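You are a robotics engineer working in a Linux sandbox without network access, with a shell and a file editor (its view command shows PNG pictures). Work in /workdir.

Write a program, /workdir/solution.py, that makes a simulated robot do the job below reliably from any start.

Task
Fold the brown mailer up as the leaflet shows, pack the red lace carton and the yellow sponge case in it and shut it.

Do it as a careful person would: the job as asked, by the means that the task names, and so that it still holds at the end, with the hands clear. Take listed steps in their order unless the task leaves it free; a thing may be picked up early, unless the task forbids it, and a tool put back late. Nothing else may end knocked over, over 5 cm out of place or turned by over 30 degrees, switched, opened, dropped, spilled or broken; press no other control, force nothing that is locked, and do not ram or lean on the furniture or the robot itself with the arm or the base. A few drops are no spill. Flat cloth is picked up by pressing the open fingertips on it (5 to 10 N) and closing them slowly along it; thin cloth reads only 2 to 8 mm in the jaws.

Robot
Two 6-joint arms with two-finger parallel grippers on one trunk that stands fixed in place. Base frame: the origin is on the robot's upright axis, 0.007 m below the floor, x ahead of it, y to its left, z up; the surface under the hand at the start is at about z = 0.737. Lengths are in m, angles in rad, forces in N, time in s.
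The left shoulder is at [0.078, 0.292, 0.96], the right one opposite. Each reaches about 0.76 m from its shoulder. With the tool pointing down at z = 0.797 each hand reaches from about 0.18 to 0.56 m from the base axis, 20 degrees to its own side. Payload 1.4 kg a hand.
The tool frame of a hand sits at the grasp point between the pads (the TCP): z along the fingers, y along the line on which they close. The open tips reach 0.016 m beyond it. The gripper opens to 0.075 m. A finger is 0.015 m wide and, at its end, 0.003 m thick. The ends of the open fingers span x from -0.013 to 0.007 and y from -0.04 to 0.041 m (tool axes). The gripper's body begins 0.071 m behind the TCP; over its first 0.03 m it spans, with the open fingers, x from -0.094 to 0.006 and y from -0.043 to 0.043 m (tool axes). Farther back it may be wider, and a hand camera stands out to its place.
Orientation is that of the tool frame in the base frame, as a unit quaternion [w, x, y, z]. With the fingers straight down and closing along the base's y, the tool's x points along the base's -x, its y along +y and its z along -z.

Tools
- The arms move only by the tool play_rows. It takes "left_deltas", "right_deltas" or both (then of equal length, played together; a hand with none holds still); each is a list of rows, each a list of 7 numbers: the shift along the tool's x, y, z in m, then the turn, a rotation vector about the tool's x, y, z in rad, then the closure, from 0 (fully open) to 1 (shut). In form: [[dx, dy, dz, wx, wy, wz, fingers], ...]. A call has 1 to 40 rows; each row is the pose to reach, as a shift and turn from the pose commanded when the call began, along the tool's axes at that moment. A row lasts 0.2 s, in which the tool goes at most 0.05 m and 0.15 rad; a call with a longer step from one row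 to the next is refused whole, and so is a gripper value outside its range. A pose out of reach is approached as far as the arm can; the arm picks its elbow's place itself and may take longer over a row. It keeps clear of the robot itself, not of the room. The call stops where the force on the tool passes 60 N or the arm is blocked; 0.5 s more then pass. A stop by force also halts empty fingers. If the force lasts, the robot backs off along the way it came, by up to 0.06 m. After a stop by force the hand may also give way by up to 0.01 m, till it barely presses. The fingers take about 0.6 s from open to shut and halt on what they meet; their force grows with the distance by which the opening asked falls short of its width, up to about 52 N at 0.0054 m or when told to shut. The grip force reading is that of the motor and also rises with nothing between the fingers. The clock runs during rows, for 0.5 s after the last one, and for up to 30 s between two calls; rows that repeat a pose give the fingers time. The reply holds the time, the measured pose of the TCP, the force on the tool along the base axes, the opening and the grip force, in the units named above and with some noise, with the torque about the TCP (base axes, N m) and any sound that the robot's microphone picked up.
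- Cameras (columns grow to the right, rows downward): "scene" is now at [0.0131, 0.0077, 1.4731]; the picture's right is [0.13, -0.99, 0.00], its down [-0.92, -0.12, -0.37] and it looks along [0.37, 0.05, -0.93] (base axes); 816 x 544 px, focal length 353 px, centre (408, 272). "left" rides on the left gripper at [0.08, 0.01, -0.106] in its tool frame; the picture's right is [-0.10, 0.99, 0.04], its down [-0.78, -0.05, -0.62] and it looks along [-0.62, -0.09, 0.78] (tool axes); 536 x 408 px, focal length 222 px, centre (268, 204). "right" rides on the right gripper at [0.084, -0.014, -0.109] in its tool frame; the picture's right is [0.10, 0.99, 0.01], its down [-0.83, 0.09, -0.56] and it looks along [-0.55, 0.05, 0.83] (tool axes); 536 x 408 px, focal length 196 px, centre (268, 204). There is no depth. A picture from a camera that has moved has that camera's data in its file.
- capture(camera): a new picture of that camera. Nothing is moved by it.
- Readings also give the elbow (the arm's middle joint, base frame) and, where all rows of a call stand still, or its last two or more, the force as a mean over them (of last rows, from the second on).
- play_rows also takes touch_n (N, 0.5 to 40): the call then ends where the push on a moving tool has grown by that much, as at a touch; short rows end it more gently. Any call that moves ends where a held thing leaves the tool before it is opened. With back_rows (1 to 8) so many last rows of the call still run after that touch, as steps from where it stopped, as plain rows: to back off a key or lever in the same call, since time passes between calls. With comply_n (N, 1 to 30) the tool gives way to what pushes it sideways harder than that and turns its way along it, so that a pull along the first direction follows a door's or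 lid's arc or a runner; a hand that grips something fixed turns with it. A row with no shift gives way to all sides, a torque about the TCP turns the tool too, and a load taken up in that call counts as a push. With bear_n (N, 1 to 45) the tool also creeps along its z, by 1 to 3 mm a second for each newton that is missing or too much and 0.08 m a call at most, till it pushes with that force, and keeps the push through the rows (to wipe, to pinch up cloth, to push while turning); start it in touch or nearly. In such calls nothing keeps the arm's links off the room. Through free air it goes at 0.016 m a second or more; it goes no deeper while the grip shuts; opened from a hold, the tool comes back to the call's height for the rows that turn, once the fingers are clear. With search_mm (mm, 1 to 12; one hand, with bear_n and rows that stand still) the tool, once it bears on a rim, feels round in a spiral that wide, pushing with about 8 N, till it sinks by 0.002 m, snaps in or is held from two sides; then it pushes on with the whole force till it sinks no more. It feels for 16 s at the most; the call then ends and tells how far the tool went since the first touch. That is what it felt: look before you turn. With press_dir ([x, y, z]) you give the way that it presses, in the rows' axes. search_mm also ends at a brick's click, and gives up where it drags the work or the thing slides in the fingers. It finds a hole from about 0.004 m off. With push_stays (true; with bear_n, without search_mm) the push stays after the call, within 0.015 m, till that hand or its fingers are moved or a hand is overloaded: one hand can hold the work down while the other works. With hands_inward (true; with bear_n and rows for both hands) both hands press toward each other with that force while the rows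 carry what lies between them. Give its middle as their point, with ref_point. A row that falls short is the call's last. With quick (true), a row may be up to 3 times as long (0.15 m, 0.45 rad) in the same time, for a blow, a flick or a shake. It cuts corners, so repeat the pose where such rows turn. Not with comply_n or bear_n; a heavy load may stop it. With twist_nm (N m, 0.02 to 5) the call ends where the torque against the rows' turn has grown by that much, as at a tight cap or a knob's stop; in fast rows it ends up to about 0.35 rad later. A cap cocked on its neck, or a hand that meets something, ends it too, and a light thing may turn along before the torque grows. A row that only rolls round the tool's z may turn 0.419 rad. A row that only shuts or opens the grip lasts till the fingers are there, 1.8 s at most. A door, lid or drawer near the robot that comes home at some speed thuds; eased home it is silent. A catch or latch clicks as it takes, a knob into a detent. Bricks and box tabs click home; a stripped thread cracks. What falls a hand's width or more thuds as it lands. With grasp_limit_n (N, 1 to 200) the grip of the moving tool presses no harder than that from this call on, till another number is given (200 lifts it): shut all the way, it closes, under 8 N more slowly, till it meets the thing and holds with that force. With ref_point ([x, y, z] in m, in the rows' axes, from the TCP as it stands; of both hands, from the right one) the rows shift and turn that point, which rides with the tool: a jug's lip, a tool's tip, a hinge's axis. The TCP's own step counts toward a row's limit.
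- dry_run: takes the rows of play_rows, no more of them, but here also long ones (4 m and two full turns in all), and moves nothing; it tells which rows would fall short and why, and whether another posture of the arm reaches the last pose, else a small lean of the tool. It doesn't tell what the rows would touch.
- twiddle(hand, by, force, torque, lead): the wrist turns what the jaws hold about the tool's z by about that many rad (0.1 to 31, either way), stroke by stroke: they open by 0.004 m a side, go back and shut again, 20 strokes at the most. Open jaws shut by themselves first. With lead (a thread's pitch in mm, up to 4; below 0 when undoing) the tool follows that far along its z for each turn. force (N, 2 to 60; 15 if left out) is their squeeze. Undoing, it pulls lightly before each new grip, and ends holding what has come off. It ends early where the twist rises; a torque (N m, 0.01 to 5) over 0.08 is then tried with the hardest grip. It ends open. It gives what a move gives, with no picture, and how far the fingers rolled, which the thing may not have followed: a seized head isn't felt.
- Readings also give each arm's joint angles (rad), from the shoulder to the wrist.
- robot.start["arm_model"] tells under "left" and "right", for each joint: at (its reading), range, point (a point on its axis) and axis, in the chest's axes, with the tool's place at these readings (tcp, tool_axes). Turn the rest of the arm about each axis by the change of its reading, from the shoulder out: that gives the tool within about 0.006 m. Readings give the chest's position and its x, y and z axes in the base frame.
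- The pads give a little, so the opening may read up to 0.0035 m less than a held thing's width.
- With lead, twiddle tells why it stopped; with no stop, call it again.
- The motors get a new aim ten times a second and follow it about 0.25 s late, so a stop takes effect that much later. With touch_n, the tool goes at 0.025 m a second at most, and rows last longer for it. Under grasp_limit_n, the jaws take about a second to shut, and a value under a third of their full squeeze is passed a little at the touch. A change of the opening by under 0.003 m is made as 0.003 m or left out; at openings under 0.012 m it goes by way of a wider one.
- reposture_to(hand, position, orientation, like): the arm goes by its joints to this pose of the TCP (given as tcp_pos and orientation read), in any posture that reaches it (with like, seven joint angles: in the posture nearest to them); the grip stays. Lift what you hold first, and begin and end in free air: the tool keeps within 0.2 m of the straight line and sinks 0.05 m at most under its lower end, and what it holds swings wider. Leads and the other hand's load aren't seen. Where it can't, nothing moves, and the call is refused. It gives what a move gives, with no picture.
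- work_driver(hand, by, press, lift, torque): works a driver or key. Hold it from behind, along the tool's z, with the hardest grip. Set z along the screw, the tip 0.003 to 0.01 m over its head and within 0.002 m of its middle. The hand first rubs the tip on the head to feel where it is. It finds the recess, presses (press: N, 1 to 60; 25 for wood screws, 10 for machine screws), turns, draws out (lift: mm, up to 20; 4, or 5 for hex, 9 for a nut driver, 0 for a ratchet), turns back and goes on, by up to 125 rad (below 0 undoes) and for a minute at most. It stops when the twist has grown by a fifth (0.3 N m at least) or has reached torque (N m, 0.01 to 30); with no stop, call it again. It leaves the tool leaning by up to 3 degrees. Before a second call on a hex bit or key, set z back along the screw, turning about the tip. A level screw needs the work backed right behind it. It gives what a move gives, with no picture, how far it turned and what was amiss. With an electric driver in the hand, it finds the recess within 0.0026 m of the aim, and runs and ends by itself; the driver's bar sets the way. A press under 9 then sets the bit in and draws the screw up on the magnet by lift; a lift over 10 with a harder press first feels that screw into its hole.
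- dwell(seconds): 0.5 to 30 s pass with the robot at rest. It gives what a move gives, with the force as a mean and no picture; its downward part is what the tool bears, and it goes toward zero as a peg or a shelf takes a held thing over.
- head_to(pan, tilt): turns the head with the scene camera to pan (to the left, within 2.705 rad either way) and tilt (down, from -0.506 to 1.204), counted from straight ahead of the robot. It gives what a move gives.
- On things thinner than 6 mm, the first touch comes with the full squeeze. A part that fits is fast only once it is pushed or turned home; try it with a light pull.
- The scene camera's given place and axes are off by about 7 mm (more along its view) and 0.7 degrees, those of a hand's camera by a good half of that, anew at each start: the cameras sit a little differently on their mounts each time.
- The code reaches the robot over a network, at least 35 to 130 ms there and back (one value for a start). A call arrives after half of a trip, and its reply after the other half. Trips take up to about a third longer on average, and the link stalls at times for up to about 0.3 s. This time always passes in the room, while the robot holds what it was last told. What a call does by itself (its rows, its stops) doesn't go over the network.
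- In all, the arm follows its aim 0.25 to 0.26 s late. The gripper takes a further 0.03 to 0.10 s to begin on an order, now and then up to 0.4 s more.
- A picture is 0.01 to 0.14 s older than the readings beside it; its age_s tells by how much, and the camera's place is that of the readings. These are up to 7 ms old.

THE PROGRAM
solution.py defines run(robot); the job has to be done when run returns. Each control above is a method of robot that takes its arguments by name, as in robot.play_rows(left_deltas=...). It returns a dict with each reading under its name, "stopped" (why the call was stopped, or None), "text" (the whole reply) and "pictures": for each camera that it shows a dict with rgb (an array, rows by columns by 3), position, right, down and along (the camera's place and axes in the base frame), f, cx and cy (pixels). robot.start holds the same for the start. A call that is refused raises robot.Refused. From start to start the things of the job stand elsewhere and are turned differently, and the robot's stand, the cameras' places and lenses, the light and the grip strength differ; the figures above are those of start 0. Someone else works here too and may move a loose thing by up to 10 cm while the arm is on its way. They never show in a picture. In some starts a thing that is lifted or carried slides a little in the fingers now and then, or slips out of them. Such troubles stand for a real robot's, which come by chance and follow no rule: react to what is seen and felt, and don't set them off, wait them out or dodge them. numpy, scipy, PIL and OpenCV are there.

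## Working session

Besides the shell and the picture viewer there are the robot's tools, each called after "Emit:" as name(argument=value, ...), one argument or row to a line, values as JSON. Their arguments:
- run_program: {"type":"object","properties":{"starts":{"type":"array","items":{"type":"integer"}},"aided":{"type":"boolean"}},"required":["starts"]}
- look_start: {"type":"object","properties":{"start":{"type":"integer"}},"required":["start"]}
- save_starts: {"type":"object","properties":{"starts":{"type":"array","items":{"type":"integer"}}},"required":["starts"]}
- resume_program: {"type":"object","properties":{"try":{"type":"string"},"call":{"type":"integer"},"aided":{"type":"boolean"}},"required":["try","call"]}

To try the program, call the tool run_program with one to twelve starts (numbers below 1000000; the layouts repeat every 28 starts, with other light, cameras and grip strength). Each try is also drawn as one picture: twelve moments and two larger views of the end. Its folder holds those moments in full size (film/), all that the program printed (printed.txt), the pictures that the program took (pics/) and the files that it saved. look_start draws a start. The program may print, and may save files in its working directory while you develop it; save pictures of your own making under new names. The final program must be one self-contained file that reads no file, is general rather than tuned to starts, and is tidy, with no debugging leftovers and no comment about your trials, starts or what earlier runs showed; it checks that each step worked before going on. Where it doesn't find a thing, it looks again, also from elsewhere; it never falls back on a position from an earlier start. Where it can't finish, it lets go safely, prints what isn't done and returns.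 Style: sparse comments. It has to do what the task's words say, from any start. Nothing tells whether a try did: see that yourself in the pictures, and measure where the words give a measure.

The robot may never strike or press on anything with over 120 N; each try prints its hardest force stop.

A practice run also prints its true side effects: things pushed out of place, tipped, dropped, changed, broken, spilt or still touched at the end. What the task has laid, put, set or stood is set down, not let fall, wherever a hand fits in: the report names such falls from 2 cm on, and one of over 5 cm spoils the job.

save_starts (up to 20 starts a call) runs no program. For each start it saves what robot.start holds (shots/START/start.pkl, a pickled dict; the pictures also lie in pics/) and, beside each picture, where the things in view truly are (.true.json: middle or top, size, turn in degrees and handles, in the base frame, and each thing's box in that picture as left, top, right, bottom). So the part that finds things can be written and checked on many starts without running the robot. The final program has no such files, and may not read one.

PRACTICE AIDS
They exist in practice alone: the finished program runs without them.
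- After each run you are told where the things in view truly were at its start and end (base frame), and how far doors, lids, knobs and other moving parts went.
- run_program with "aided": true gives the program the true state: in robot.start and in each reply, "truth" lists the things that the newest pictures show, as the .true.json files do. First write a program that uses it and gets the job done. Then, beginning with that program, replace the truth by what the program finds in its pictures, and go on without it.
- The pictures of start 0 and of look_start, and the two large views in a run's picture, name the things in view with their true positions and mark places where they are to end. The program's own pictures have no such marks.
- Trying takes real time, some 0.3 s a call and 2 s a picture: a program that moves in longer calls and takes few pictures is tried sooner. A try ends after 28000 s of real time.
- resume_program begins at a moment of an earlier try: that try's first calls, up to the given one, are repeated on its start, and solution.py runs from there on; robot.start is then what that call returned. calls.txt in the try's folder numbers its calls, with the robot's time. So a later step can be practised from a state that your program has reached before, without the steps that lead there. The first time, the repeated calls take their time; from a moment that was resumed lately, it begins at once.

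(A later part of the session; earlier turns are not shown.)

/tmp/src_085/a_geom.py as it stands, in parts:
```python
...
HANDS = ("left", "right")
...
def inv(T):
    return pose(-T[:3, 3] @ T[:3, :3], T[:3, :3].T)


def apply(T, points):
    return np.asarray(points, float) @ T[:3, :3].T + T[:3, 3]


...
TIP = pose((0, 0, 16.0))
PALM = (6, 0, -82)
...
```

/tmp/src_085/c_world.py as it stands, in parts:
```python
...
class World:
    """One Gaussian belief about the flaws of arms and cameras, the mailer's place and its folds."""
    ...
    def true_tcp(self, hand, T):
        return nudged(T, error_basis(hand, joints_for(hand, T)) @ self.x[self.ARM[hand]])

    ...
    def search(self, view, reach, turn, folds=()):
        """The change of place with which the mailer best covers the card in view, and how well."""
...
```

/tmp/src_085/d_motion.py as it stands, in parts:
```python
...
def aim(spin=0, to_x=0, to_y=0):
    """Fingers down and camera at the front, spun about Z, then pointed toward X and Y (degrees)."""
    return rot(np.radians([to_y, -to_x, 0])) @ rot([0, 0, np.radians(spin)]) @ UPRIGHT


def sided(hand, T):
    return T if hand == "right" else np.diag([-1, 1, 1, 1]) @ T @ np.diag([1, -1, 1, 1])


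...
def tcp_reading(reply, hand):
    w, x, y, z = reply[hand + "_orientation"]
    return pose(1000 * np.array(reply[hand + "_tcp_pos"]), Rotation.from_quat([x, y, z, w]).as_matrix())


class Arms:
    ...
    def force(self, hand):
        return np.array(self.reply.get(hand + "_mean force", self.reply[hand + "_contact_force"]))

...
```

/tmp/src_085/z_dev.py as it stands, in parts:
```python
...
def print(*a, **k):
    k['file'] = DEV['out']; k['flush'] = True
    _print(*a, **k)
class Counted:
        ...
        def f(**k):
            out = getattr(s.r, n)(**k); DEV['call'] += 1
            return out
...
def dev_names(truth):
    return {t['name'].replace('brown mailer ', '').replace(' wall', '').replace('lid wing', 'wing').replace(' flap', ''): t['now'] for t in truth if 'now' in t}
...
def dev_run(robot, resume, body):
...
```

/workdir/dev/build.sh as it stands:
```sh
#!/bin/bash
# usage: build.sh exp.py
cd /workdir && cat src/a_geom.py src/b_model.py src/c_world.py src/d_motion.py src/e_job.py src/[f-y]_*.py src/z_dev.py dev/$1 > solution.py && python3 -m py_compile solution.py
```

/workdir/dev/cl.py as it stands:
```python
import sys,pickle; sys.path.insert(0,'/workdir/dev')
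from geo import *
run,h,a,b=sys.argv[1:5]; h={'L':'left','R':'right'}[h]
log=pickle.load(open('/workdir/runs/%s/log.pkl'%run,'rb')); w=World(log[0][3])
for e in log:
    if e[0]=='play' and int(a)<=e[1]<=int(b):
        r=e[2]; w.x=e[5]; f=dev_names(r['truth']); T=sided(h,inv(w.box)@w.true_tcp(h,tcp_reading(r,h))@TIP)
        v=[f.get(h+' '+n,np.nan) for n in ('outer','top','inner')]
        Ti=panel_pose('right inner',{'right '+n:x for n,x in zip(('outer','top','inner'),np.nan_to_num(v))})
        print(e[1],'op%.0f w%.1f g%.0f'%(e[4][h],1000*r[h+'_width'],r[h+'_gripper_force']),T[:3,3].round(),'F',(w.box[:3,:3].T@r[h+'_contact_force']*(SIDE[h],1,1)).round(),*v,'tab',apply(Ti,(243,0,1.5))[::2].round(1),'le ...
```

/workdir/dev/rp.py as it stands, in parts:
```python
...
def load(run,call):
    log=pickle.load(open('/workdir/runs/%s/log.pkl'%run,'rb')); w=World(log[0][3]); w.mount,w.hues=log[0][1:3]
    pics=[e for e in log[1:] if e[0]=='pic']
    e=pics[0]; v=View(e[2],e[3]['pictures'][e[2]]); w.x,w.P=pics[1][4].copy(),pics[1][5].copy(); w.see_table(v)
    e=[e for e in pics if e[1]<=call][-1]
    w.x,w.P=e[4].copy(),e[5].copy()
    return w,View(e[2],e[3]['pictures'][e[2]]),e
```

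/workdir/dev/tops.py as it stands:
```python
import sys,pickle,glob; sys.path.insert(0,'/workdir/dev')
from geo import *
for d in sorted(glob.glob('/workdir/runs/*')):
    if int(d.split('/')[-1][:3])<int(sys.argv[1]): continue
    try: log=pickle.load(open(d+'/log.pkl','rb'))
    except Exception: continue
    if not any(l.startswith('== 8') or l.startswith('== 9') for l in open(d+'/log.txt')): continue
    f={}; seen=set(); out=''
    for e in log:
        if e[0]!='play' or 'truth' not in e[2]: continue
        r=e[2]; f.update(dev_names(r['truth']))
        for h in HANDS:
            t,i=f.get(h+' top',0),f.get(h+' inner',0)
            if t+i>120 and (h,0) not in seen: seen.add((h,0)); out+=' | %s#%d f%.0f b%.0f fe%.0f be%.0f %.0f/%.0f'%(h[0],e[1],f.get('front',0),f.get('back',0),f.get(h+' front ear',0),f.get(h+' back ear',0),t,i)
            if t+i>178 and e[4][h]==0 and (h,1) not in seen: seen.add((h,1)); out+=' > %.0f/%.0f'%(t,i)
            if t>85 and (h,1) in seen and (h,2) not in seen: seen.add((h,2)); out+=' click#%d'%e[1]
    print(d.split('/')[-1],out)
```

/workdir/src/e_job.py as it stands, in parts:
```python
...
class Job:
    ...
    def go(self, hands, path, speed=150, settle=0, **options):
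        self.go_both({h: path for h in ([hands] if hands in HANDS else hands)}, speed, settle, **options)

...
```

Emit:
run_program(
  starts=[9,11,16,21,25,26],
  aided=true,
)

```text
start 9: the program ran to its end; ended at 385 s after 178 calls; force stops 0; side effects: none; picture: runs/086_start9/film.png
truly, at the start (base frame, m): brown mailer middle [0.374, -0.028, 0.739], turned -86.0 degrees; red lace carton middle [0.346, 0.283, 0.747], turned -129.0 degrees; brown mailer inside top [0.378, -0.028, 0.741], turned -86.0 degrees; yellow sponge case middle [0.363, -0.463, 0.747], turned 161.0 degrees; brown mailer left front ear middle [0.268, 0.1, 0.739], turned to -0.0 degrees (shut 90.0, open 0.0); brown mailer left outer wall middle [0.364, 0.112, 0.739], turned to 0.0 degrees (shut 90.0, open 0.0); brown mailer left wall top middle [0.362, 0.147, 0.739], turned to 0.0 degrees (shut 90.0, open 0.0); brown mailer left inner wall middle [0.359, 0.181, 0.739], turned to 0.0 degrees (shut 90.0, open 0.0); brown mailer front wall middle [0.276, -0.035, 0.739], turned to 0.0 degrees (shut 90.0, open 0.0); brown mailer left back ear middle [0.461, 0.113, 0.739], turned to 0.0 degrees (shut 90.0, open 0.0); brown mailer right front ear middle [0.287, -0.169, 0.739], turned to -0.0 degrees (shut 90.0, open 0.0); brown mailer right wall top middle [0.386, -0.202, 0.739], turned to 0.0 degrees (shut 90.0, open 0.0); brown mailer right inner wall middle [0.389, -0.237, 0.739], turned to 0.0 degrees (shut 90.0, open 0.0); brown mailer right outer wall middle [0.384, -0.168, 0.739], turned to 0.0 degrees (shut 90.0, open 0.0); brown mailer back wall middle [0.472, -0.021, 0.739], turned to -0.0 degrees (shut 90.0, open 0.0); brown mailer right back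 ear middle [0.48, -0.156, 0.739], turned to 0.0 degrees (shut 90.0, open 0.0)
truly, at the end (base frame, m): brown mailer middle [0.382, -0.038, 0.739], turned -92.0 degrees; red lace carton middle [0.344, 0.298, 0.747], turned -139.0 degrees; brown mailer inside top [0.386, -0.038, 0.741], turned -92.0 degrees; yellow sponge case middle [0.363, -0.463, 0.747], turned 161.0 degrees; brown mailer left wall top middle [0.386, 0.067, 0.802], turned to 89.0 degrees (shut 90.0, open 0.0); brown mailer right front ear middle [0.341, -0.144, 0.771], turned to 85.0 degrees (shut 90.0, open 0.0); brown mailer left inner wall middle [0.386, 0.064, 0.771], turned to 90.3 degrees (shut 90.0, open 0.0); brown mailer left outer wall middle [0.386, 0.071, 0.771], turned to 89.5 degrees (shut 90.0, open 0.0); brown mailer left lid wing middle [0.464, 0.08, 0.868], turned to 0.0 degrees (shut 90.0, open 0.0); brown mailer left back ear middle [0.425, 0.066, 0.772], turned to 89.5 degrees (shut 90.0, open 0.0); brown mailer right outer wall middle [0.378, -0.178, 0.74], turned to 0.6 degrees (shut 90.0, open 0.0); brown mailer right back ear middle [0.418, -0.147, 0.772], turned to 85.0 degrees (shut 90.0, open 0.0); brown mailer front wall middle [0.315, -0.036, 0.771], turned to 88.0 degrees (shut 90.0, open 0.0); brown mailer right wall top middle [0.376, -0.213, 0.74], turned to 0.0 degrees (shut 90.0, open 0.0); brown mailer right lid wing middle [0.456, -0.161, 0.868], turned to 0.5 degrees (shut 90.0, open 0.0); brown mailer lid middle [0.46, -0.04, 0.867], turned to -0.6 degrees (shut 90.0, open 0.0)
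truly, parts that move: brown mailer left front ear turns from 90 (shut) to 0 (open) degrees: -0 at the start, -27.9 to 148.3 on the way, 89.6 at the end; brown mailer left outer wall turns from 90 (shut) to 0 (open) degrees: 0 at the start, -0.2 to 90.4 on the way, 89.5 at the end; brown mailer left wall top turns from 90 (shut) to 0 (open) degrees: 0 at the start, 0 to 89.5 on the way, 89 at the end; brown mailer left inner wall turns from 90 (shut) to 0 (open) degrees: 0 at the start, 0 to 110.9 on the way, 90.3 at the end; brown mailer front wall turns from 90 (shut) to 0 (open) degrees: 0 at the start, 0 to 146.8 on the way, 88 at the end; brown mailer left back ear turns from 90 (shut) to 0 (open) degrees: 0 at the start, 0 to 147.9 on the way, 89.5 at the end; brown mailer right front ear turns from 90 (shut) to 0 (open) degrees: -0 at the start, -27.9 to 148.4 on the way, 85 at the end; brown mailer right wall top turns from 90 (shut) to 0 (open) degrees: 0 at the start, 0 to 0.1 on the way, 0 at the end

start 11: the program ran to its end; ended at 374 s after 178 calls; force stops 0; side effects: none; picture: runs/086_start11/film.png
truly, at the start (base frame, m): brown mailer middle [0.399, -0.06, 0.73], turned -83.0 degrees; red lace carton middle [0.331, 0.341, 0.738], turned -103.0 degrees; brown mailer inside top [0.403, -0.06, 0.732], turned -83.0 degrees; yellow sponge case middle [0.519, -0.398, 0.738], turned 25.0 degrees; brown mailer left front ear middle [0.287, 0.063, 0.73], turned to -0.0 degrees (shut 90.0, open 0.0); brown mailer left wall top middle [0.379, 0.114, 0.73], turned to 0.0 degrees (shut 90.0, open 0.0); brown mailer left outer wall middle [0.383, 0.079, 0.73], turned to 0.0 degrees (shut 90.0, open 0.0); brown mailer left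 inner wall middle [0.375, 0.148, 0.73], turned to 0.0 degrees (shut 90.0, open 0.0); brown mailer right front ear middle [0.319, -0.205, 0.73], turned to -0.0 degrees (shut 90.0, open 0.0); brown mailer front wall middle [0.302, -0.072, 0.73], turned to 0.0 degrees (shut 90.0, open 0.0); brown mailer left back ear middle [0.48, 0.085, 0.73], turned to 0.0 degrees (shut 90.0, open 0.0); brown mailer right outer wall middle [0.416, -0.199, 0.73], turned to 0.0 degrees (shut 90.0, open 0.0); brown mailer right wall top middle [0.42, -0.234, 0.73], turned to 0.0 degrees (shut 90.0, open 0.0); brown mailer right inner wall middle [0.424, -0.268, 0.73], turned to 0.0 degrees (shut 90.0, open 0.0); brown mailer back wall middle [0.497, -0.049, 0.73], turned to -0.0 degrees (shut 90.0, open 0.0); brown mailer right back ear middle [0.511, -0.183, 0.73], turned to 0.0 degrees (shut 90.0, open 0.0)
truly, at the end (base frame, m): brown mailer middle [0.381, -0.027, 0.73], turned -87.0 degrees; red lace carton middle [0.331, 0.341, 0.738], turned -103.0 degrees; brown mailer inside top [0.385, -0.026, 0.732], turned -87.0 degrees; yellow sponge case middle [0.519, -0.398, 0.738], turned 25.0 degrees; brown mailer left wall top middle [0.376, 0.079, 0.793], turned to 90.6 degrees (shut 90.0, open 0.0); brown mailer right front ear middle [0.349, -0.135, 0.761], turned to 85.8 degrees (shut 90.0, open 0.0); brown mailer left inner wall middle [0.376, 0.075, 0.762], turned to 88.7 degrees (shut 90.0, open 0.0); brown mailer left outer wall middle [0.376, 0.082, 0.762], turned to 89.5 degrees (shut 90.0, open 0.0); brown mailer left lid wing middle [0.45, 0.098, 0.859], turned to 0.0 degrees (shut 90.0, open 0.0); brown mailer left back ear middle [0.415, 0.08, 0.762], turned to 89.6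 degrees (shut 90.0, open 0.0); brown mailer right outer wall middle [0.389, -0.166, 0.73], turned to 0.3 degrees (shut 90.0, open 0.0); brown mailer right back ear middle [0.426, -0.132, 0.762], turned to 85.3 degrees (shut 90.0, open 0.0); brown mailer front wall middle [0.314, -0.03, 0.761], turned to 88.2 degrees (shut 90.0, open 0.0); brown mailer right wall top middle [0.39, -0.201, 0.731], turned to -0.0 degrees (shut 90.0, open 0.0); brown mailer lid middle [0.456, -0.023, 0.858], turned to -0.1 degrees (shut 90.0, open 0.0); brown mailer right lid wing middle [0.462, -0.143, 0.859], turned to 0.4 degrees (shut 90.0, open 0.0)
truly, parts that move: brown mailer left front ear turns from 90 (shut) to 0 (open) degrees: -0 at the start, -43.3 to 148 on the way, 89.6 at the end; brown mailer left wall top turns from 90 (shut) to 0 (open) degrees: 0 at the start, 0 to 94.3 on the way, 90.6 at the end; brown mailer left outer wall turns from 90 (shut) to 0 (open) degrees: 0 at the start, -0.2 to 90.3 on the way, 89.5 at the end; brown mailer left inner wall turns from 90 (shut) to 0 (open) degrees: 0 at the start, 0 to 111.3 on the way, 88.7 at the end; brown mailer right front ear turns from 90 (shut) to 0 (open) degrees: -0 at the start, -43.3 to 149.5 on the way, 85.8 at the end; brown mailer front wall turns from 90 (shut) to 0 (open) degrees: 0 at the start, 0 to 150.6 on the way, 88.2 at the end; brown mailer left back ear turns from 90 (shut) to 0 (open) degrees: 0 at the start, 0 to 151.3 on the way, 89.6 at the end; brown mailer right outer wall turns from 90 (shut) to 0 (open) degrees: 0 at the start, 0 to 5.5 on the way, 0.3 at the end

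start 16: the program ran to its end; ended at 525 s after 235 calls; force stops 0; side effects: none; picture: runs/086_start16/film.png
truly, at the start (base frame, m): brown mailer middle [0.379, -0.124, 0.729], turned -99.0 degrees; red lace carton middle [0.346, 0.31, 0.736], turned 36.0 degrees; brown mailer inside top [0.383, -0.124, 0.73], turned -99.0 degrees; yellow sponge case middle [0.463, -0.389, 0.736], turned -132.0 degrees; brown mailer left front ear middle [0.304, 0.025, 0.729], turned to -0.0 degrees (shut 90.0, open 0.0); brown mailer left outer wall middle [0.401, 0.015, 0.729], turned to 0.0 degrees (shut 90.0, open 0.0); brown mailer left wall top middle [0.406, 0.049, 0.729], turned to 0.0 degrees (shut 90.0, open 0.0); brown mailer left inner wall middle [0.412, 0.083, 0.729], turned to 0.0 degrees (shut 90.0, open 0.0); brown mailer front wall middle [0.282, -0.108, 0.729], turned to 0.0 degrees (shut 90.0, open 0.0); brown mailer left back ear middle [0.496, -0.005, 0.729], turned to 0.0 degrees (shut 90.0, open 0.0); brown mailer right inner wall middle [0.346, -0.33, 0.729], turned to 0.0 degrees (shut 90.0, open 0.0); brown mailer right wall top middle [0.352, -0.296, 0.729], turned to 0.0 degrees (shut 90.0, open 0.0); brown mailer back wall middle [0.476, -0.139, 0.729], turned to -0.0 degrees (shut 90.0, open 0.0); brown mailer right front ear middle [0.262, -0.242, 0.729], turned to -0.0 degrees (shut 90.0, open 0.0); brown mailer right outer wall middle [0.357, -0.262, 0.729], turned to 0.0 degrees (shut 90.0, open 0.0); brown mailer left lid wing middle [0.591, -0.035, 0.729], turned to 0.0 degrees (shut 90.0, open 0.0)
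truly, at the end (base frame, m): brown mailer middle [0.474, -0.05, 0.729], turned -104.0 degrees; red lace carton middle [0.346, 0.31, 0.736], turned 36.0 degrees; brown mailer inside top [0.478, -0.051, 0.73], turned -104.0 degrees; yellow sponge case middle [0.463, -0.389, 0.736], turned -132.0 degrees; brown mailer right lid wing middle [0.52, -0.186, 0.858], turned to 0.0 degrees (shut 90.0, open 0.0); brown mailer right wall top middle [0.448, -0.152, 0.792], turned to 89.4 degrees (shut 90.0, open 0.0); brown mailer left front ear middle [0.464, 0.067, 0.76], turned to 78.2 degrees (shut 90.0, open 0.0); brown mailer left inner wall middle [0.526, 0.153, 0.729], turned to 0.0 degrees (shut 90.0, open 0.0); brown mailer left wall top middle [0.517, 0.12, 0.729], turned to -0.0 degrees (shut 90.0, open 0.0); brown mailer right back ear middle [0.486, -0.161, 0.761], turned to 89.5 degrees (shut 90.0, open 0.0); brown mailer right outer wall middle [0.448, -0.155, 0.761], turned to 89.5 degrees (shut 90.0, open 0.0); brown mailer right inner wall middle [0.449, -0.148, 0.761], turned to 90.0 degrees (shut 90.0, open 0.0); brown mailer left outer wall middle [0.509, 0.086, 0.729], turned to 0.3 degrees (shut 90.0, open 0.0); brown mailer left lid wing middle [0.579, 0.048, 0.858], turned to -1.2 degrees (shut 90.0, open 0.0); brown mailer right front ear middle [0.412, -0.143, 0.76], turned to 89.6 degrees (shut 90.0, open 0.0); brown mailer left back ear middle [0.541, 0.051, 0.761], turned to 71.6 degrees (shut 90.0, open 0.0)
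truly, parts that move: brown mailer left front ear turns from 90 (shut) to 0 (open) degrees: -0 at the start, -35.7 to 147.8 on the way, 78.2 at the end; brown mailer left outer wall turns from 90 (shut) to 0 (open) degrees: 0 at the start, -0.2 to 6 on the way, 0.3 at the end; brown mailer left wall top turns from 90 (shut) to 0 (open) degrees: 0 at the start, 0 to 0.3 on the way, -0 at the end; brown mailer left inner wall turns from 90 (shut) to 0 (open) degrees: 0 at the start, 0 to 0.2 on the way, 0 at the end; brown mailer front wall turns from 90 (shut) to 0 (open) degrees: 0 at the start, 0 to 148.7 on the way, 87.8 at the end; brown mailer left back ear turns from 90 (shut) to 0 (open) degrees: 0 at the start, 0 to 148 on the way, 71.6 at the end; brown mailer right inner wall turns from 90 (shut) to 0 (open) degrees: 0 at the start, 0 to 110 on the way, 90 at the end; brown mailer right wall top turns from 90 (shut) to 0 (open) degrees: 0 at the start, 0 to 99 on the way, 89.4 at the end

start 21: the program ran to its end; ended at 365 s after 177 calls; force stops 0; side effects: none; picture: runs/086_start21/film.png
truly, at the start (base frame, m): brown mailer middle [0.415, -0.007, 0.727], turned -91.0 degrees; red lace carton middle [0.452, 0.403, 0.734], turned 175.0 degrees; brown mailer inside top [0.419, -0.007, 0.728], turned -91.0 degrees; yellow sponge case middle [0.421, -0.311, 0.734], turned -134.0 degrees; brown mailer left front ear middle [0.321, 0.13, 0.727], turned to -0.0 degrees (shut 90.0, open 0.0); brown mailer right front ear middle [0.316, -0.14, 0.727], turned to -0.0 degrees (shut 90.0, open 0.0); brown mailer right outer wall middle [0.412, -0.147, 0.727], turned to 0.0 degrees (shut 90.0, open 0.0); brown mailer left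 outer wall middle [0.418, 0.133, 0.727], turned to 0.0 degrees (shut 90.0, open 0.0); brown mailer front wall middle [0.318, -0.005, 0.727], turned to 0.0 degrees (shut 90.0, open 0.0); brown mailer right wall top middle [0.412, -0.182, 0.727], turned to 0.0 degrees (shut 90.0, open 0.0); brown mailer left wall top middle [0.419, 0.168, 0.727], turned to 0.0 degrees (shut 90.0, open 0.0); brown mailer right inner wall middle [0.411, -0.216, 0.727], turned to 0.0 degrees (shut 90.0, open 0.0); brown mailer left inner wall middle [0.42, 0.202, 0.727], turned to 0.0 degrees (shut 90.0, open 0.0); brown mailer right back ear middle [0.509, -0.144, 0.727], turned to 0.0 degrees (shut 90.0, open 0.0); brown mailer left back ear middle [0.515, 0.125, 0.727], turned to 0.0 degrees (shut 90.0, open 0.0); brown mailer back wall middle [0.513, -0.009, 0.727], turned to -0.0 degrees (shut 90.0, open 0.0)
truly, at the end (base frame, m): brown mailer middle [0.401, 0.01, 0.727], turned -89.0 degrees; red lace carton middle [0.452, 0.403, 0.734], turned 175.0 degrees; brown mailer inside top [0.405, 0.01, 0.728], turned -89.0 degrees; yellow sponge case middle [0.421, -0.311, 0.734], turned -134.0 degrees; brown mailer left front ear middle [0.361, 0.117, 0.758], turned to 84.8 degrees (shut 90.0, open 0.0); brown mailer right wall top middle [0.402, -0.095, 0.79], turned to 90.0 degrees (shut 90.0, open 0.0); brown mailer left outer wall middle [0.399, 0.15, 0.727], turned to 0.6 degrees (shut 90.0, open 0.0); brown mailer left back ear middle [0.437, 0.118, 0.758], turned to 85.2 degrees (shut 90.0, open 0.0); brown mailer right inner wall middle [0.402, -0.091, 0.759], turned to 89.3 degrees (shut 90.0, open 0.0); brown mailer right outer wall middle [0.402, -0.098, 0.759], turned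 to 89.5 degrees (shut 90.0, open 0.0); brown mailer left wall top middle [0.398, 0.185, 0.728], turned to 0.0 degrees (shut 90.0, open 0.0); brown mailer right back ear middle [0.44, -0.095, 0.758], turned to 89.6 degrees (shut 90.0, open 0.0); brown mailer right lid wing middle [0.474, -0.11, 0.856], turned to 0.0 degrees (shut 90.0, open 0.0); brown mailer left inner wall middle [0.398, 0.219, 0.728], turned to 0.0 degrees (shut 90.0, open 0.0); brown mailer front wall middle [0.333, 0.009, 0.758], turned to 87.8 degrees (shut 90.0, open 0.0); brown mailer left lid wing middle [0.471, 0.132, 0.856], turned to 0.0 degrees (shut 90.0, open 0.0)
truly, parts that move: brown mailer left front ear turns from 90 (shut) to 0 (open) degrees: -0 at the start, -37.1 to 149 on the way, 84.8 at the end; brown mailer right front ear turns from 90 (shut) to 0 (open) degrees: -0 at the start, -37.1 to 147.4 on the way, 89.6 at the end; brown mailer right outer wall turns from 90 (shut) to 0 (open) degrees: 0 at the start, -0.3 to 90.4 on the way, 89.5 at the end; brown mailer left outer wall turns from 90 (shut) to 0 (open) degrees: 0 at the start, 0 to 5.9 on the way, 0.6 at the end; brown mailer front wall turns from 90 (shut) to 0 (open) degrees: 0 at the start, 0 to 149 on the way, 87.8 at the end; brown mailer right wall top turns from 90 (shut) to 0 (open) degrees: 0 at the start, 0 to 99.1 on the way, 90 at the end; brown mailer left wall top turns from 90 (shut) to 0 (open) degrees: 0 at the start, 0 to 0 on the way, 0 at the end; brown mailer right inner wall turns from 90 (shut) to 0 (open) degrees: 0 at the start, 0 to 109.5 on the way, 89.3 at the end

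start 25: the program ran to its end; ended at 373 s after 179 calls; force stops 0; side effects: none; picture: runs/086_start25/film.png
truly, at the start (base frame, m): brown mailer middle [0.339, -0.026, 0.727], turned -68.0 degrees; red lace carton middle [0.396, 0.353, 0.735], turned 77.0 degrees; brown mailer inside top [0.342, -0.024, 0.729], turned -68.0 degrees; yellow sponge case middle [0.34, -0.44, 0.735], turned 33.0 degrees; brown mailer left outer wall middle [0.287, 0.104, 0.727], turned to 0.0 degrees (shut 90.0, open 0.0); brown mailer left wall top middle [0.274, 0.137, 0.727], turned to 0.0 degrees (shut 90.0, open 0.0); brown mailer left back ear middle [0.379, 0.135, 0.727], turned to 0.0 degrees (shut 90.0, open 0.0); brown mailer left inner wall middle [0.261, 0.168, 0.727], turned to 0.0 degrees (shut 90.0, open 0.0); brown mailer left front ear middle [0.199, 0.064, 0.727], turned to -0.0 degrees (shut 90.0, open 0.0); brown mailer back wall middle [0.43, 0.01, 0.727], turned to -0.0 degrees (shut 90.0, open 0.0); brown mailer left lid wing middle [0.476, 0.158, 0.727], turned to 0.0 degrees (shut 90.0, open 0.0); brown mailer front wall middle [0.248, -0.062, 0.727], turned to 0.0 degrees (shut 90.0, open 0.0); brown mailer lid middle [0.519, 0.046, 0.727], turned to 0.0 degrees (shut 90.0, open 0.0); brown mailer right outer wall middle [0.39, -0.156, 0.727], turned to 0.0 degrees (shut 90.0, open 0.0); brown mailer right back ear middle [0.478, -0.116, 0.727], turned to 0.0 degrees (shut 90.0, open 0.0); brown mailer tuck flap middle [0.606, 0.08, 0.727], turned to -0.0 degrees (shut 90.0, open 0.0)
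truly, at the end (base frame, m): brown mailer middle [0.38, -0.018, 0.727], turned -92.0 degrees; red lace carton middle [0.396, 0.353, 0.735], turned 77.0 degrees; brown mailer inside top [0.384, -0.018, 0.729], turned -92.0 degrees; brown mailer left wall top middle [0.383, 0.088, 0.79], turned to 92.0 degrees (shut 90.0, open 0.0); brown mailer right front ear middle [0.339, -0.124, 0.759], turned to 85.7 degrees (shut 90.0, open 0.0); brown mailer right outer wall middle [0.376, -0.158, 0.728], turned to 0.5 degrees (shut 90.0, open 0.0); brown mailer right back ear middle [0.415, -0.126, 0.759], turned to 84.8 degrees (shut 90.0, open 0.0); brown mailer left inner wall middle [0.383, 0.084, 0.759], turned to 87.3 degrees (shut 90.0, open 0.0); brown mailer left outer wall middle [0.383, 0.091, 0.759], turned to 89.5 degrees (shut 90.0, open 0.0); brown mailer right wall top middle [0.375, -0.192, 0.728], turned to 0.0 degrees (shut 90.0, open 0.0); brown mailer left back ear middle [0.421, 0.086, 0.759], turned to 89.6 degrees (shut 90.0, open 0.0); brown mailer left lid wing middle [0.458, 0.101, 0.857], turned to 0.0 degrees (shut 90.0, open 0.0); brown mailer right inner wall middle [0.374, -0.227, 0.728], turned to 0.0 degrees (shut 90.0, open 0.0); brown mailer right lid wing middle [0.451, -0.14, 0.857], turned to 0.1 degrees (shut 90.0, open 0.0); brown mailer front wall middle [0.312, -0.016, 0.759], turned to 88.1 degrees (shut 90.0, open 0.0); brown mailer back wall middle [0.448, -0.02, 0.759], turned to 86.8 degrees (shut 90.0, open 0.0)
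truly, parts that move: brown mailer left outer wall turns from 90 (shut) to 0 (open) degrees: 0 at the start, -0.3 to 90.4 on the way, 89.5 at the end; brown mailer left wall top turns from 90 (shut) to 0 (open) degrees: 0 at the start, 0 to 99.1 on the way, 92 at the end; brown mailer left back ear turns from 90 (shut) to 0 (open) degrees: 0 at the start, 0 to 148.9 on the way, 89.6 at the end; brown mailer left inner wall turns from 90 (shut) to 0 (open) degrees: 0 at the start, 0 to 100.5 on the way, 87.3 at the end; brown mailer left front ear turns from 90 (shut) to 0 (open) degrees: -0 at the start, -49.1 to 148.9 on the way, 89.6 at the end; brown mailer back wall turns from 90 (shut) to 0 (open) degrees: -0 at the start, -0.1 to 86.8 on the way, 86.8 at the end; brown mailer left lid wing turns from 90 (shut) to 0 (open) degrees: 0 at the start, 0 to 0 on the way, 0 at the end; brown mailer front wall turns from 90 (shut) to 0 (open) degrees: 0 at the start, 0 to 152.2 on the way, 88.1 at the end

start 26: the program ran to its end; ended at 423 s after 193 calls; force stops 0; side effects: none; picture: runs/086_start26/film.png
truly, at the start (base frame, m): brown mailer middle [0.359, -0.021, 0.725], turned -50.0 degrees; red lace carton middle [0.343, 0.351, 0.732], turned -39.0 degrees; brown mailer inside top [0.362, -0.019, 0.726], turned -50.0 degrees; yellow sponge case middle [0.404, -0.387, 0.732], turned -86.0 degrees; brown mailer right front ear middle [0.372, -0.187, 0.725], turned to -0.0 degrees (shut 90.0, open 0.0); brown mailer left back ear middle [0.346, 0.144, 0.725], turned to 0.0 degrees (shut 90.0, open 0.0); brown mailer left lid wing middle [0.431, 0.197, 0.725], turned to 0.0 degrees (shut 90.0, open 0.0); brown mailer right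 outer wall middle [0.449, -0.128, 0.725], turned to 0.0 degrees (shut 90.0, open 0.0); brown mailer right wall top middle [0.472, -0.155, 0.725], turned to 0.0 degrees (shut 90.0, open 0.0); brown mailer right inner wall middle [0.494, -0.181, 0.725], turned to 0.0 degrees (shut 90.0, open 0.0); brown mailer back wall middle [0.434, 0.042, 0.725], turned to -0.0 degrees (shut 90.0, open 0.0); brown mailer left outer wall middle [0.268, 0.086, 0.725], turned to 0.0 degrees (shut 90.0, open 0.0); brown mailer left wall top middle [0.246, 0.112, 0.725], turned to 0.0 degrees (shut 90.0, open 0.0); brown mailer lid middle [0.507, 0.104, 0.725], turned to 0.0 degrees (shut 90.0, open 0.0); brown mailer left inner wall middle [0.224, 0.139, 0.725], turned to 0.0 degrees (shut 90.0, open 0.0); brown mailer front wall middle [0.284, -0.084, 0.725], turned to 0.0 degrees (shut 90.0, open 0.0)
truly, at the end (base frame, m): brown mailer middle [0.387, -0.009, 0.725], turned -84.0 degrees; red lace carton middle [0.335, 0.354, 0.732], turned -45.0 degrees; brown mailer inside top [0.391, -0.009, 0.726], turned -84.0 degrees; yellow sponge case middle [0.404, -0.387, 0.732], turned -86.0 degrees; brown mailer right front ear middle [0.36, -0.12, 0.756], turned to 85.5 degrees (shut 90.0, open 0.0); brown mailer left wall top middle [0.377, 0.095, 0.788], turned to 90.3 degrees (shut 90.0, open 0.0); brown mailer left lid wing middle [0.45, 0.118, 0.854], turned to 0.0 degrees (shut 90.0, open 0.0); brown mailer left inner wall middle [0.377, 0.092, 0.757], turned to 89.1 degrees (shut 90.0, open 0.0); brown mailer left outer wall middle [0.376, 0.099, 0.757], turned to 89.5 degrees (shut 90.0, open 0.0); brown mailer front wall middle [0.32, -0.016, 0.756], turned to 88.1 degrees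 (shut 90.0, open 0.0); brown mailer right back ear middle [0.436, -0.111, 0.757], turned to 87.6 degrees (shut 90.0, open 0.0); brown mailer right outer wall middle [0.4, -0.149, 0.725], turned to 0.5 degrees (shut 90.0, open 0.0); brown mailer left back ear middle [0.415, 0.099, 0.757], turned to 89.6 degrees (shut 90.0, open 0.0); brown mailer right wall top middle [0.404, -0.183, 0.726], turned to 0.0 degrees (shut 90.0, open 0.0); brown mailer lid middle [0.462, -0.002, 0.853], turned to -0.6 degrees (shut 90.0, open 0.0); brown mailer right lid wing middle [0.474, -0.122, 0.854], turned to 0.5 degrees (shut 90.0, open 0.0)
truly, parts that move: brown mailer right front ear turns from 90 (shut) to 0 (open) degrees: -0 at the start, -57.5 to 148.6 on the way, 85.5 at the end; brown mailer left back ear turns from 90 (shut) to 0 (open) degrees: 0 at the start, 0 to 150 on the way, 89.6 at the end; brown mailer left lid wing turns from 90 (shut) to 0 (open) degrees: 0 at the start, 0 to 0 on the way, 0 at the end; brown mailer right outer wall turns from 90 (shut) to 0 (open) degrees: 0 at the start, 0 to 5.7 on the way, 0.5 at the end; brown mailer right wall top turns from 90 (shut) to 0 (open) degrees: 0 at the start, 0 to 0 on the way, 0 at the end; brown mailer right inner wall turns from 90 (shut) to 0 (open) degrees: 0 at the start, 0 to 0 on the way, 0 at the end; brown mailer back wall turns from 90 (shut) to 0 (open) degrees: -0 at the start, -0.5 to 86 on the way, 86 at the end; brown mailer left outer wall turns from 90 (shut) to 0 (open) degrees: 0 at the start, -0.2 to 90.4 on the way, 89.5 at the end
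```

```bash
cd /workdir && dev/sum - 0 | cut -c1-150 | uniq -c; python3 dev/tops.py 086
```

```text
      1 ##### 086_start9 ['== 8 lock one side wall after call 116'] 
      1 RETRY a move fell short: out of reach
      3 RETRY back off a move fell short: out of reach
      1 RETRY a move fell short: out of reach
      3 RETRY back off a move fell short: out of reach
      1 RETRY a move fell short: out of reach
      3 RETRY back off a move fell short: out of reach
      1 RETRY a move fell short: out of reach
      3 RETRY back off a move fell short: out of reach
      1 ##### 086_start11 ['== 8 lock one side wall after call 116'] 
      1 RETRY a move fell short: out of reach
      3 RETRY back off a move fell short: out of reach
      1 RETRY a move fell short: out of reach
      3 RETRY back off a move fell short: out of reach
      1 RETRY a move fell short: out of reach
      3 RETRY back off a move fell short: out of reach
      1 RETRY a move fell short: out of reach
      3 RETRY back off a move fell short: out of reach
      1 ##### 086_start16 ['== 8 lock one side wall after call 115'] 
      1 RETRY a move fell short: out of reach
      1 RETRY back off a move fell short: out of reach
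      1 RETRY the right side's tabs did not click
      2 RETRY the left hand does not hold the back ear
      1 ##### 086_start21 ['== 8 lock one side wall after call 116'] 
      1 RETRY a move fell short: out of reach
      3 RETRY back off a move fell short: out of reach
      1 RETRY a move fell short: out of reach
      3 RETRY back off a move fell short: out of reach
      1 RETRY a move fell short: out of reach
      3 RETRY back off a move fell short: out of reach
      1 RETRY a move fell short: out of reach
      3 RETRY back off a move fell short: out of reach
      1 ##### 086_start25 ['== 8 lock one side wall after call 116'] 
      1 RETRY a move fell short: out of reach
      3 RETRY back off a move fell short: out of reach
      1 RETRY a move fell short: out of reach
      3 RETRY back off a move fell short: out of reach
      1 RETRY a move fell short: out of reach
      3 RETRY back off a move fell short: out of reach
      1 RETRY a move fell short: out of reach
      3 RETRY back off a move fell short: out of reach
      1 ##### 086_start26 ['== 8 lock one side wall after call 128'] 
      1 RETRY a move fell short: out of reach
      3 RETRY back off a move fell short: out of reach
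      1 RETRY a move fell short: out of reach
      3 RETRY back off a move fell short: out of reach
      1 RETRY a move fell short: out of reach
      3 RETRY back off a move fell short: out of reach
      1 RETRY a move fell short: out of reach
      3 RETRY back off a move fell short: out of reach
086_start11  | l#130 f88 b85 fe90 be90 94/51 > 69/111 click#140
086_start16  | r#129 f88 b86 fe90 be90 99/47 > 70/110 click#145
086_start21  | r#130 f87 b88 fe90 be90 99/48 > 71/109 click#141
086_start25  | l#130 f87 b87 fe90 be90 99/49 > 80/100 click#141
086_start26  | l#142 f87 b86 fe90 be90 98/53 > 69/111 click#153
086_start9  | l#130 f87 b84 fe90 be90 89/60 > 70/109 click#139
```

```bash
cd /workdir && for s in 9 16; do grep -m1 -B4 -A5 '^RETRY' runs/086_start$s/log.txt | cut -c1-330; echo; done
```

```text
#139 t333 | L [-106,16,15] e[18,25,23] F[1,-3,20] w12 Ltop=88 Linner=92 heard: click, click
#140 t335 | L [-106,12,9] e[22,29,26] F[-1,-2,25] w16 Ltop=90 Linner=90
#141 t338 | L [-105,8,26] e[0,0,1] F[-3,-4,1] w22 BOX[0.382,-0.038,0.74] -92.0 1 back=85
#142 t342 | L [-101,3,85] e[3,3,13] F[1,3,2] w0  left hand out of reach, approached as far as the arm can: row 17 (row 17: the arm would meet the other arm; short by 0.012 m and 0.0 rad) the left forearm leant on something, up to 5 N
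RETRY a move fell short: out of reach
#143 t343 | L [-101,2,85] e[0,0,0] F[0,3,2] w0 | R [107,33,36] e[0,0,0] F[0,-1,8] w2 
#144 t345 | l [-102,1,85] e[-1,-2,0] F[1,1,1] w0 | R [111,-5,40] e[4,-14,-14] F[-2,3,-4] w47 BOX[0.382,-0.038,0.739] -92.0 0 Rbe=85
#145 t346 | L [-102,1,85] e[-3,14,-26] F[1,1,2] w0  left hand out of reach, approached as far as the arm can: row 2 (row 2: the arm would meet the other arm; short by 0.003 m and 0.0 rad)
RETRY back off a move fell short: out of reach
#146 t347 | L [-102,1,85] e[0,0,0] F[0,1,1] w0 | R [111,-5,40] e[0,0,0] F[-1,1,-2] w47 

#150 t357 | l [-106,33,35] e[6,17,14] F[-7,-4,15] w2 | R [74,0,51] e[-23,30,15] F[10,-1,13] w0 BOX[0.404,-0.01,0.73] -81.0 1 Lbe=81 the right forearm leant on something, up to 27 N
#151 t359 | R [105,0,97] e[0,0,-1] F[1,0,-3] w0 BOX[0.409,-0.012,0.729] -78.0 0 Lbe=79 the right forearm leant on something, up to 24 N
#152 t361 | L [-105,32,36] e[0,-1,-2] F[1,0,2] w40 BOX[0.409,-0.013,0.729] -78.0 0 
#153 t362 | L [-110,25,49] e[105,35,-61] F[-1,1,-4] w40 | R [103,2,101] e[-112,12,-9] F[-1,2,2] w0  left hand out of reach, approached as far as the arm can: row 2 (row 2: the arm would meet the other arm; short by 0.023 m and 0.0 rad) the right forearm leant on something, up to 5 N
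RETRY a move fell short: out of reach
#154 t364 | L [-109,25,50] e[1,1,0] F[-2,-2,-1] w2 | R [102,3,101] e[0,1,0] F[-1,1,1] w0 BOX[0.41,-0.011,0.729] -78.0 0 Lbe=77 the right forearm leant on something, up to 4 N
#155 t366 | L [-107,6,71] e[2,3,2] F[1,4,-2] w47  the left forearm leant on something, up to 6 N
#156 t368 | l [-105,6,72] e[3,4,3] F[-1,0,-2] w47 | R [102,-13,125] e[3,-1,-2] F[2,2,-2] w0  the right forearm leant on something, up to 12 N
#157 t369 | L [-110,2,79] e[105,13,-31] F[-1,0,-6] w47 | R [100,-9,127] e[-115,0,17] F[5,-1,4] w0  left hand out of reach, approached as far as the arm can: row 2 (row 2: the arm would meet the other arm; short by 0.018 m and 0.017 rad) the right forearm leant on something, up to 7 N
RETRY back off a move fell short: out of reach
```

```bash
cd /workdir && cat > dev/palm.py <<'EOF'
import sys,pickle,glob; sys.path.insert(0,'/workdir/dev')
from geo import *
for d in sorted(glob.glob('/workdir/runs/*')):
    if int(d.split('/')[-1][:3])<int(sys.argv[1]): continue
    try: log=pickle.load(open(d+'/log.pkl','rb'))
    except Exception: continue
    L=open(d+'/log.txt').read()
    if '== 8' not in L and '== 9' not in L: continue
    first=int(re.search(r'after call (\d+)',L)[1])
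    w=World(log[0][3]); f={}; out=''
    for e in log:
        if e[0]!='play' or 'truth' not in e[2]: continue
        r=e[2]; f.update(dev_names(r['truth'])); w.x=e[5]
        for h in HANDS:
            if e[4][h]==16 and e[1]>first:
                T=sided(h,inv(w.box)@w.true_tcp(h,tcp_reading(r,h))@TIP)
                out+=' | %s z%.0f p%.0f palm%.0f cam%.0f F%.0f top%.0f'%(h[0],T[2,3],np.degrees(np.arctan2(T[1,2],-T[2,2])),apply(T,(6,0,-87))[2],apply(T,(84,0,-125))[2],r[h+'_contact_force'][2],f.get(h+' top',0))
    print(d.split('/')[-1],out)
EOF
python3 dev/palm.py 076
```

```text
076_start1  | l z6 p47 palm61 cam29 F40 top92 | r z10 p48 palm64 cam31 F25 top91
076_start10  | l z8 p47 palm62 cam31 F28 top91 | r z9 p48 palm63 cam32 F27 top90
076_start2  | l z12 p49 palm65 cam32 F27 top91 | r z9 p47 palm64 cam32 F33 top91
076_start3  | l z7 p47 palm61 cam30 F39 top92 | r z10 p47 palm64 cam33 F28 top92
077_start11  | l z11 p49 palm63 cam30 F45 top71
077_start12  | l z10 p48 palm63 cam31 F34 top91 | r z13 p48 palm67 cam34 F27 top91
077_start14  | l z6 p48 palm60 cam27 F37 top91 | r z7 p48 palm61 cam29 F43 top91
077_start15  | l z9 p48 palm62 cam30 F27 top92 | r z10 p48 palm64 cam32 F35 top91
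077_start16  | l z6 p48 palm61 cam28 F36 top90 | r z10 p48 palm64 cam31 F41 top92
077_start17  | r z9 p48 palm63 cam31 F25 top91 | l z8 p48 palm62 cam30 F26 top91
077_start7  | l z9 p48 palm62 cam30 F27 top92 | r z12 p48 palm65 cam32 F30 top91
077_start9  | l z8 p48 palm62 cam31 F27 top92
078_start18  | l z10 p48 palm64 cam31 F26 top92 | r z11 p48 palm65 cam32 F25 top91
078_start19  | r z8 p48 palm61 cam29 F25 top81 | l z8 p48 palm62 cam29 F40 top91
078_start20  | r z10 p48 palm64 cam32 F28 top92 | l z10 p48 palm64 cam32 F32 top91
078_start25  | l z13 p49 palm66 cam33 F28 top92 | r z9 p48 palm63 cam31 F29 top91
078_start26  | r z11 p48 palm65 cam33 F26 top91 | l z13 p48 palm67 cam34 F29 top91
078_start27  | r z7 p49 palm60 cam27 F42 top92 | l z10 p48 palm64 cam32 F26 top91
078_start9 
086_start11  | l z10 p48 palm64 cam31 F26 top91
086_start16  | r z12 p48 palm66 cam33 F26 top91 | r z6 p47 palm61 cam30 F42 top90
086_start21  | r z11 p48 palm65 cam33 F28 top90
086_start25  | l z12 p48 palm65 cam32 F27 top92
086_start26  | l z14 p49 palm67 cam33 F28 top90
086_start9  | l z9 p47 palm63 cam32 F25 top90
```

```bash
cd /workdir && cat > dev/x_g.py <<'EOF'
def run(robot):
    def b(j):
        hand='right'; push=46
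        def bearing(opening, push, to_y=50):
            return (105, 22, 26), aim(0, 0, to_y), opening, (0, 0, -push), PALM
        for k in range(4):
            j.go(hand,[bearing(16,push,53)],30,3,grasp_limit_n=200)
            push += np.clip(0.6 * (36 - j.arms.force(hand)[2]), -10, 8)
        j.go(hand, [((105, 22, 32), aim(0, 0, 50), 22), ((105, 8, 25), aim(0, 0, 30), 22)], 40)
    dev_run(robot,('078_start19',142),b)
EOF
dev/build.sh x_g.py
```

```text
(no output)
```

Emit:
resume_program(
  try="078_start19",
  call=142,
  aided=true,
)

```text
start 19: the program ran to its end; ended at 337 s after 5 calls; force stops 0; side effects: mailer left back ear is still touched; mailer right side is still touched; picture: runs/087_start19/film.png
truly, at the start (base frame, m): brown mailer middle [0.389, 0.043, 0.727], turned -97.0 degrees; red lace carton middle [0.337, 0.441, 0.734], turned -78.0 degrees; brown mailer inside top [0.393, 0.043, 0.728], turned -97.0 degrees; yellow sponge case middle [0.445, -0.331, 0.734], turned -75.0 degrees; brown mailer left front ear middle [0.31, 0.189, 0.727], turned to -0.0 degrees (shut 90.0, open 0.0); brown mailer front wall middle [0.292, 0.056, 0.727], turned to 0.0 degrees (shut 90.0, open 0.0); brown mailer left outer wall middle [0.406, 0.182, 0.727], turned to 0.0 degrees (shut 90.0, open 0.0); brown mailer left wall top middle [0.411, 0.217, 0.727], turned to 0.0 degrees (shut 90.0, open 0.0); brown mailer left inner wall middle [0.415, 0.251, 0.727], turned to 0.0 degrees (shut 90.0, open 0.0); brown mailer left back ear middle [0.502, 0.165, 0.727], turned to 0.0 degrees (shut 90.0, open 0.0); brown mailer right inner wall middle [0.363, -0.164, 0.727], turned to 0.0 degrees (shut 90.0, open 0.0);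 brown mailer back wall middle [0.486, 0.031, 0.727], turned to -0.0 degrees (shut 90.0, open 0.0); brown mailer right front ear middle [0.276, -0.078, 0.727], turned to -0.0 degrees (shut 90.0, open 0.0); brown mailer right wall top middle [0.367, -0.13, 0.727], turned to 0.0 degrees (shut 90.0, open 0.0); brown mailer right outer wall middle [0.372, -0.095, 0.727], turned to 0.0 degrees (shut 90.0, open 0.0); brown mailer left lid wing middle [0.599, 0.139, 0.727], turned to 0.0 degrees (shut 90.0, open 0.0)
truly, at the end (base frame, m): brown mailer middle [0.387, 0.001, 0.727], turned -86.0 degrees; red lace carton middle [0.337, 0.441, 0.734], turned -78.0 degrees; brown mailer inside top [0.391, 0.001, 0.729], turned -86.0 degrees; yellow sponge case middle [0.445, -0.331, 0.734], turned -75.0 degrees; brown mailer right inner wall middle [0.393, -0.1, 0.76], turned to 98.3 degrees (shut 90.0, open 0.0); brown mailer right outer wall middle [0.394, -0.107, 0.759], turned to 89.6 degrees (shut 90.0, open 0.0); brown mailer right front ear middle [0.356, -0.106, 0.758], turned to 89.6 degrees (shut 90.0, open 0.0); brown mailer left back ear middle [0.419, 0.11, 0.759], turned to 86.7 degrees (shut 90.0, open 0.0); brown mailer right wall top middle [0.394, -0.104, 0.791], turned to 81.0 degrees (shut 90.0, open 0.0); brown mailer right back ear middle [0.432, -0.101, 0.759], turned to 89.6 degrees (shut 90.0, open 0.0); brown mailer left front ear middle [0.342, 0.108, 0.758], turned to 81.2 degrees (shut 90.0, open 0.0); brown mailer left outer wall middle [0.378, 0.141, 0.727], turned to 0.5 degrees (shut 90.0, open 0.0); brown mailer left wall top middle [0.376, 0.176, 0.728], turned to 0.0 degrees (shut 90.0, open 0.0); brown mailer left lid wing middle [0.456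, 0.126, 0.856], turned to 0.1 degrees (shut 90.0, open 0.0); brown mailer left inner wall middle [0.374, 0.21, 0.728], turned to 0.0 degrees (shut 90.0, open 0.0); brown mailer front wall middle [0.319, -0.003, 0.758], turned to 87.6 degrees (shut 90.0, open 0.0)
truly, parts that move: brown mailer left front ear turns from 90 (shut) to 0 (open) degrees: -0 at the start, -31.5 to 148.2 on the way, 81.2 at the end; brown mailer front wall turns from 90 (shut) to 0 (open) degrees: 0 at the start, 0 to 147.8 on the way, 87.6 at the end; brown mailer left outer wall turns from 90 (shut) to 0 (open) degrees: 0 at the start, -0.1 to 6.1 on the way, 0.5 at the end; brown mailer left wall top turns from 90 (shut) to 0 (open) degrees: 0 at the start, 0 to 0 on the way, 0 at the end; brown mailer left inner wall turns from 90 (shut) to 0 (open) degrees: 0 at the start, 0 to 0 on the way, 0 at the end; brown mailer left back ear turns from 90 (shut) to 0 (open) degrees: 0 at the start, 0 to 147.8 on the way, 86.7 at the end; brown mailer right inner wall turns from 90 (shut) to 0 (open) degrees: 0 at the start, 0 to 111.1 on the way, 98.3 at the end; brown mailer back wall turns from 90 (shut) to 0 (open) degrees: -0 at the start, -0.1 to 87.2 on the way, 85.8 at the end
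```

```bash
cd /workdir && cat runs/087_start19/log.txt | cut -c1-200 | grep -v '^ '
```

```text
#143 t329 | R [111,16,11] e[-17,35,30] F[1,0,27] w14 BOX[0.391,0.003,0.727] -85.0 0 
#144 t330 | R [113,16,10] e[-18,40,34] F[2,-3,34] w14 
#145 t332 | R [114,17,10] e[-17,42,35] F[3,-7,40] w14 
#146 t333 | R [114,17,10] e[-16,40,33] F[3,-5,36] w14 
#147 t336 | R [106,8,25] e[1,0,0] F[2,-5,1] w20 BOX[0.387,0.001,0.727] -86.0 0 
```

```bash
cd /workdir && ls runs/087_start19/film/ && python3 dev/cl.py 087_start19 R 139 147 && python3 - <<'EOF'
from PIL import Image
import glob
fs=sorted(glob.glob('/workdir/runs/087_start19/film/*'))
print([Image.open(f).size for f in fs[:1]])
EOF
```

```text
00_0s.png
01_18s.png
02_39s.png
03_62s.png
04_82s.png
05_104s.png
06_139s.png
07_172s.png
08_208s.png
09_246s.png
10_297s.png
11_337s.png
139 op0 w10.0 g10 [107.  22.  24.] F [ 1. -4. 11.] 90.3 79.9 100.5 tab [102.1   0.8] lean-0 click
140 op0 w9.9 g10 [108.  21.  22.] F [ 0. -3. 17.] 90.3 79.9 100.4 tab [101.9   0.8] lean-0 
141 op0 w10.0 g10 [108.  21.  21.] F [ 2. -4. 21.] 90.4 79.9 100.4 tab [102.    0.7] lean-1 
142 op12 w14.2 g0 [109.  13.  11.] F [ 0. -0. 16.] 89.6 80.5 98.8 tab [100.8   0.8] lean-0 
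143 op16 w14.2 g0 [111.  16.  11.] F [ 1.  0. 27.] 90.3 80.9 98.3 tab [100.7   0.6] lean-1 
144 op16 w14.4 g1 [113.  16.  10.] F [ 2. -3. 34.] 90.3 80.9 98.3 tab [100.7   0.6] lean-2 
145 op16 w14.5 g2 [114.  17.  10.] F [ 3. -7. 40.] 90.3 80.9 98.3 tab [100.7   0.6] lean-2 
146 op16 w14.5 g2 [114.  17.  10.] F [ 3. -5. 36.] 90.3 80.9 98.3 tab [100.7   0.6] lean-2 
147 op22 w20.4 g0 [106.   8.  25.] F [ 2. -5.  1.] 89.6 81.0 98.3 tab [100.8   0.7] lean-0 
[(640, 400)]
```

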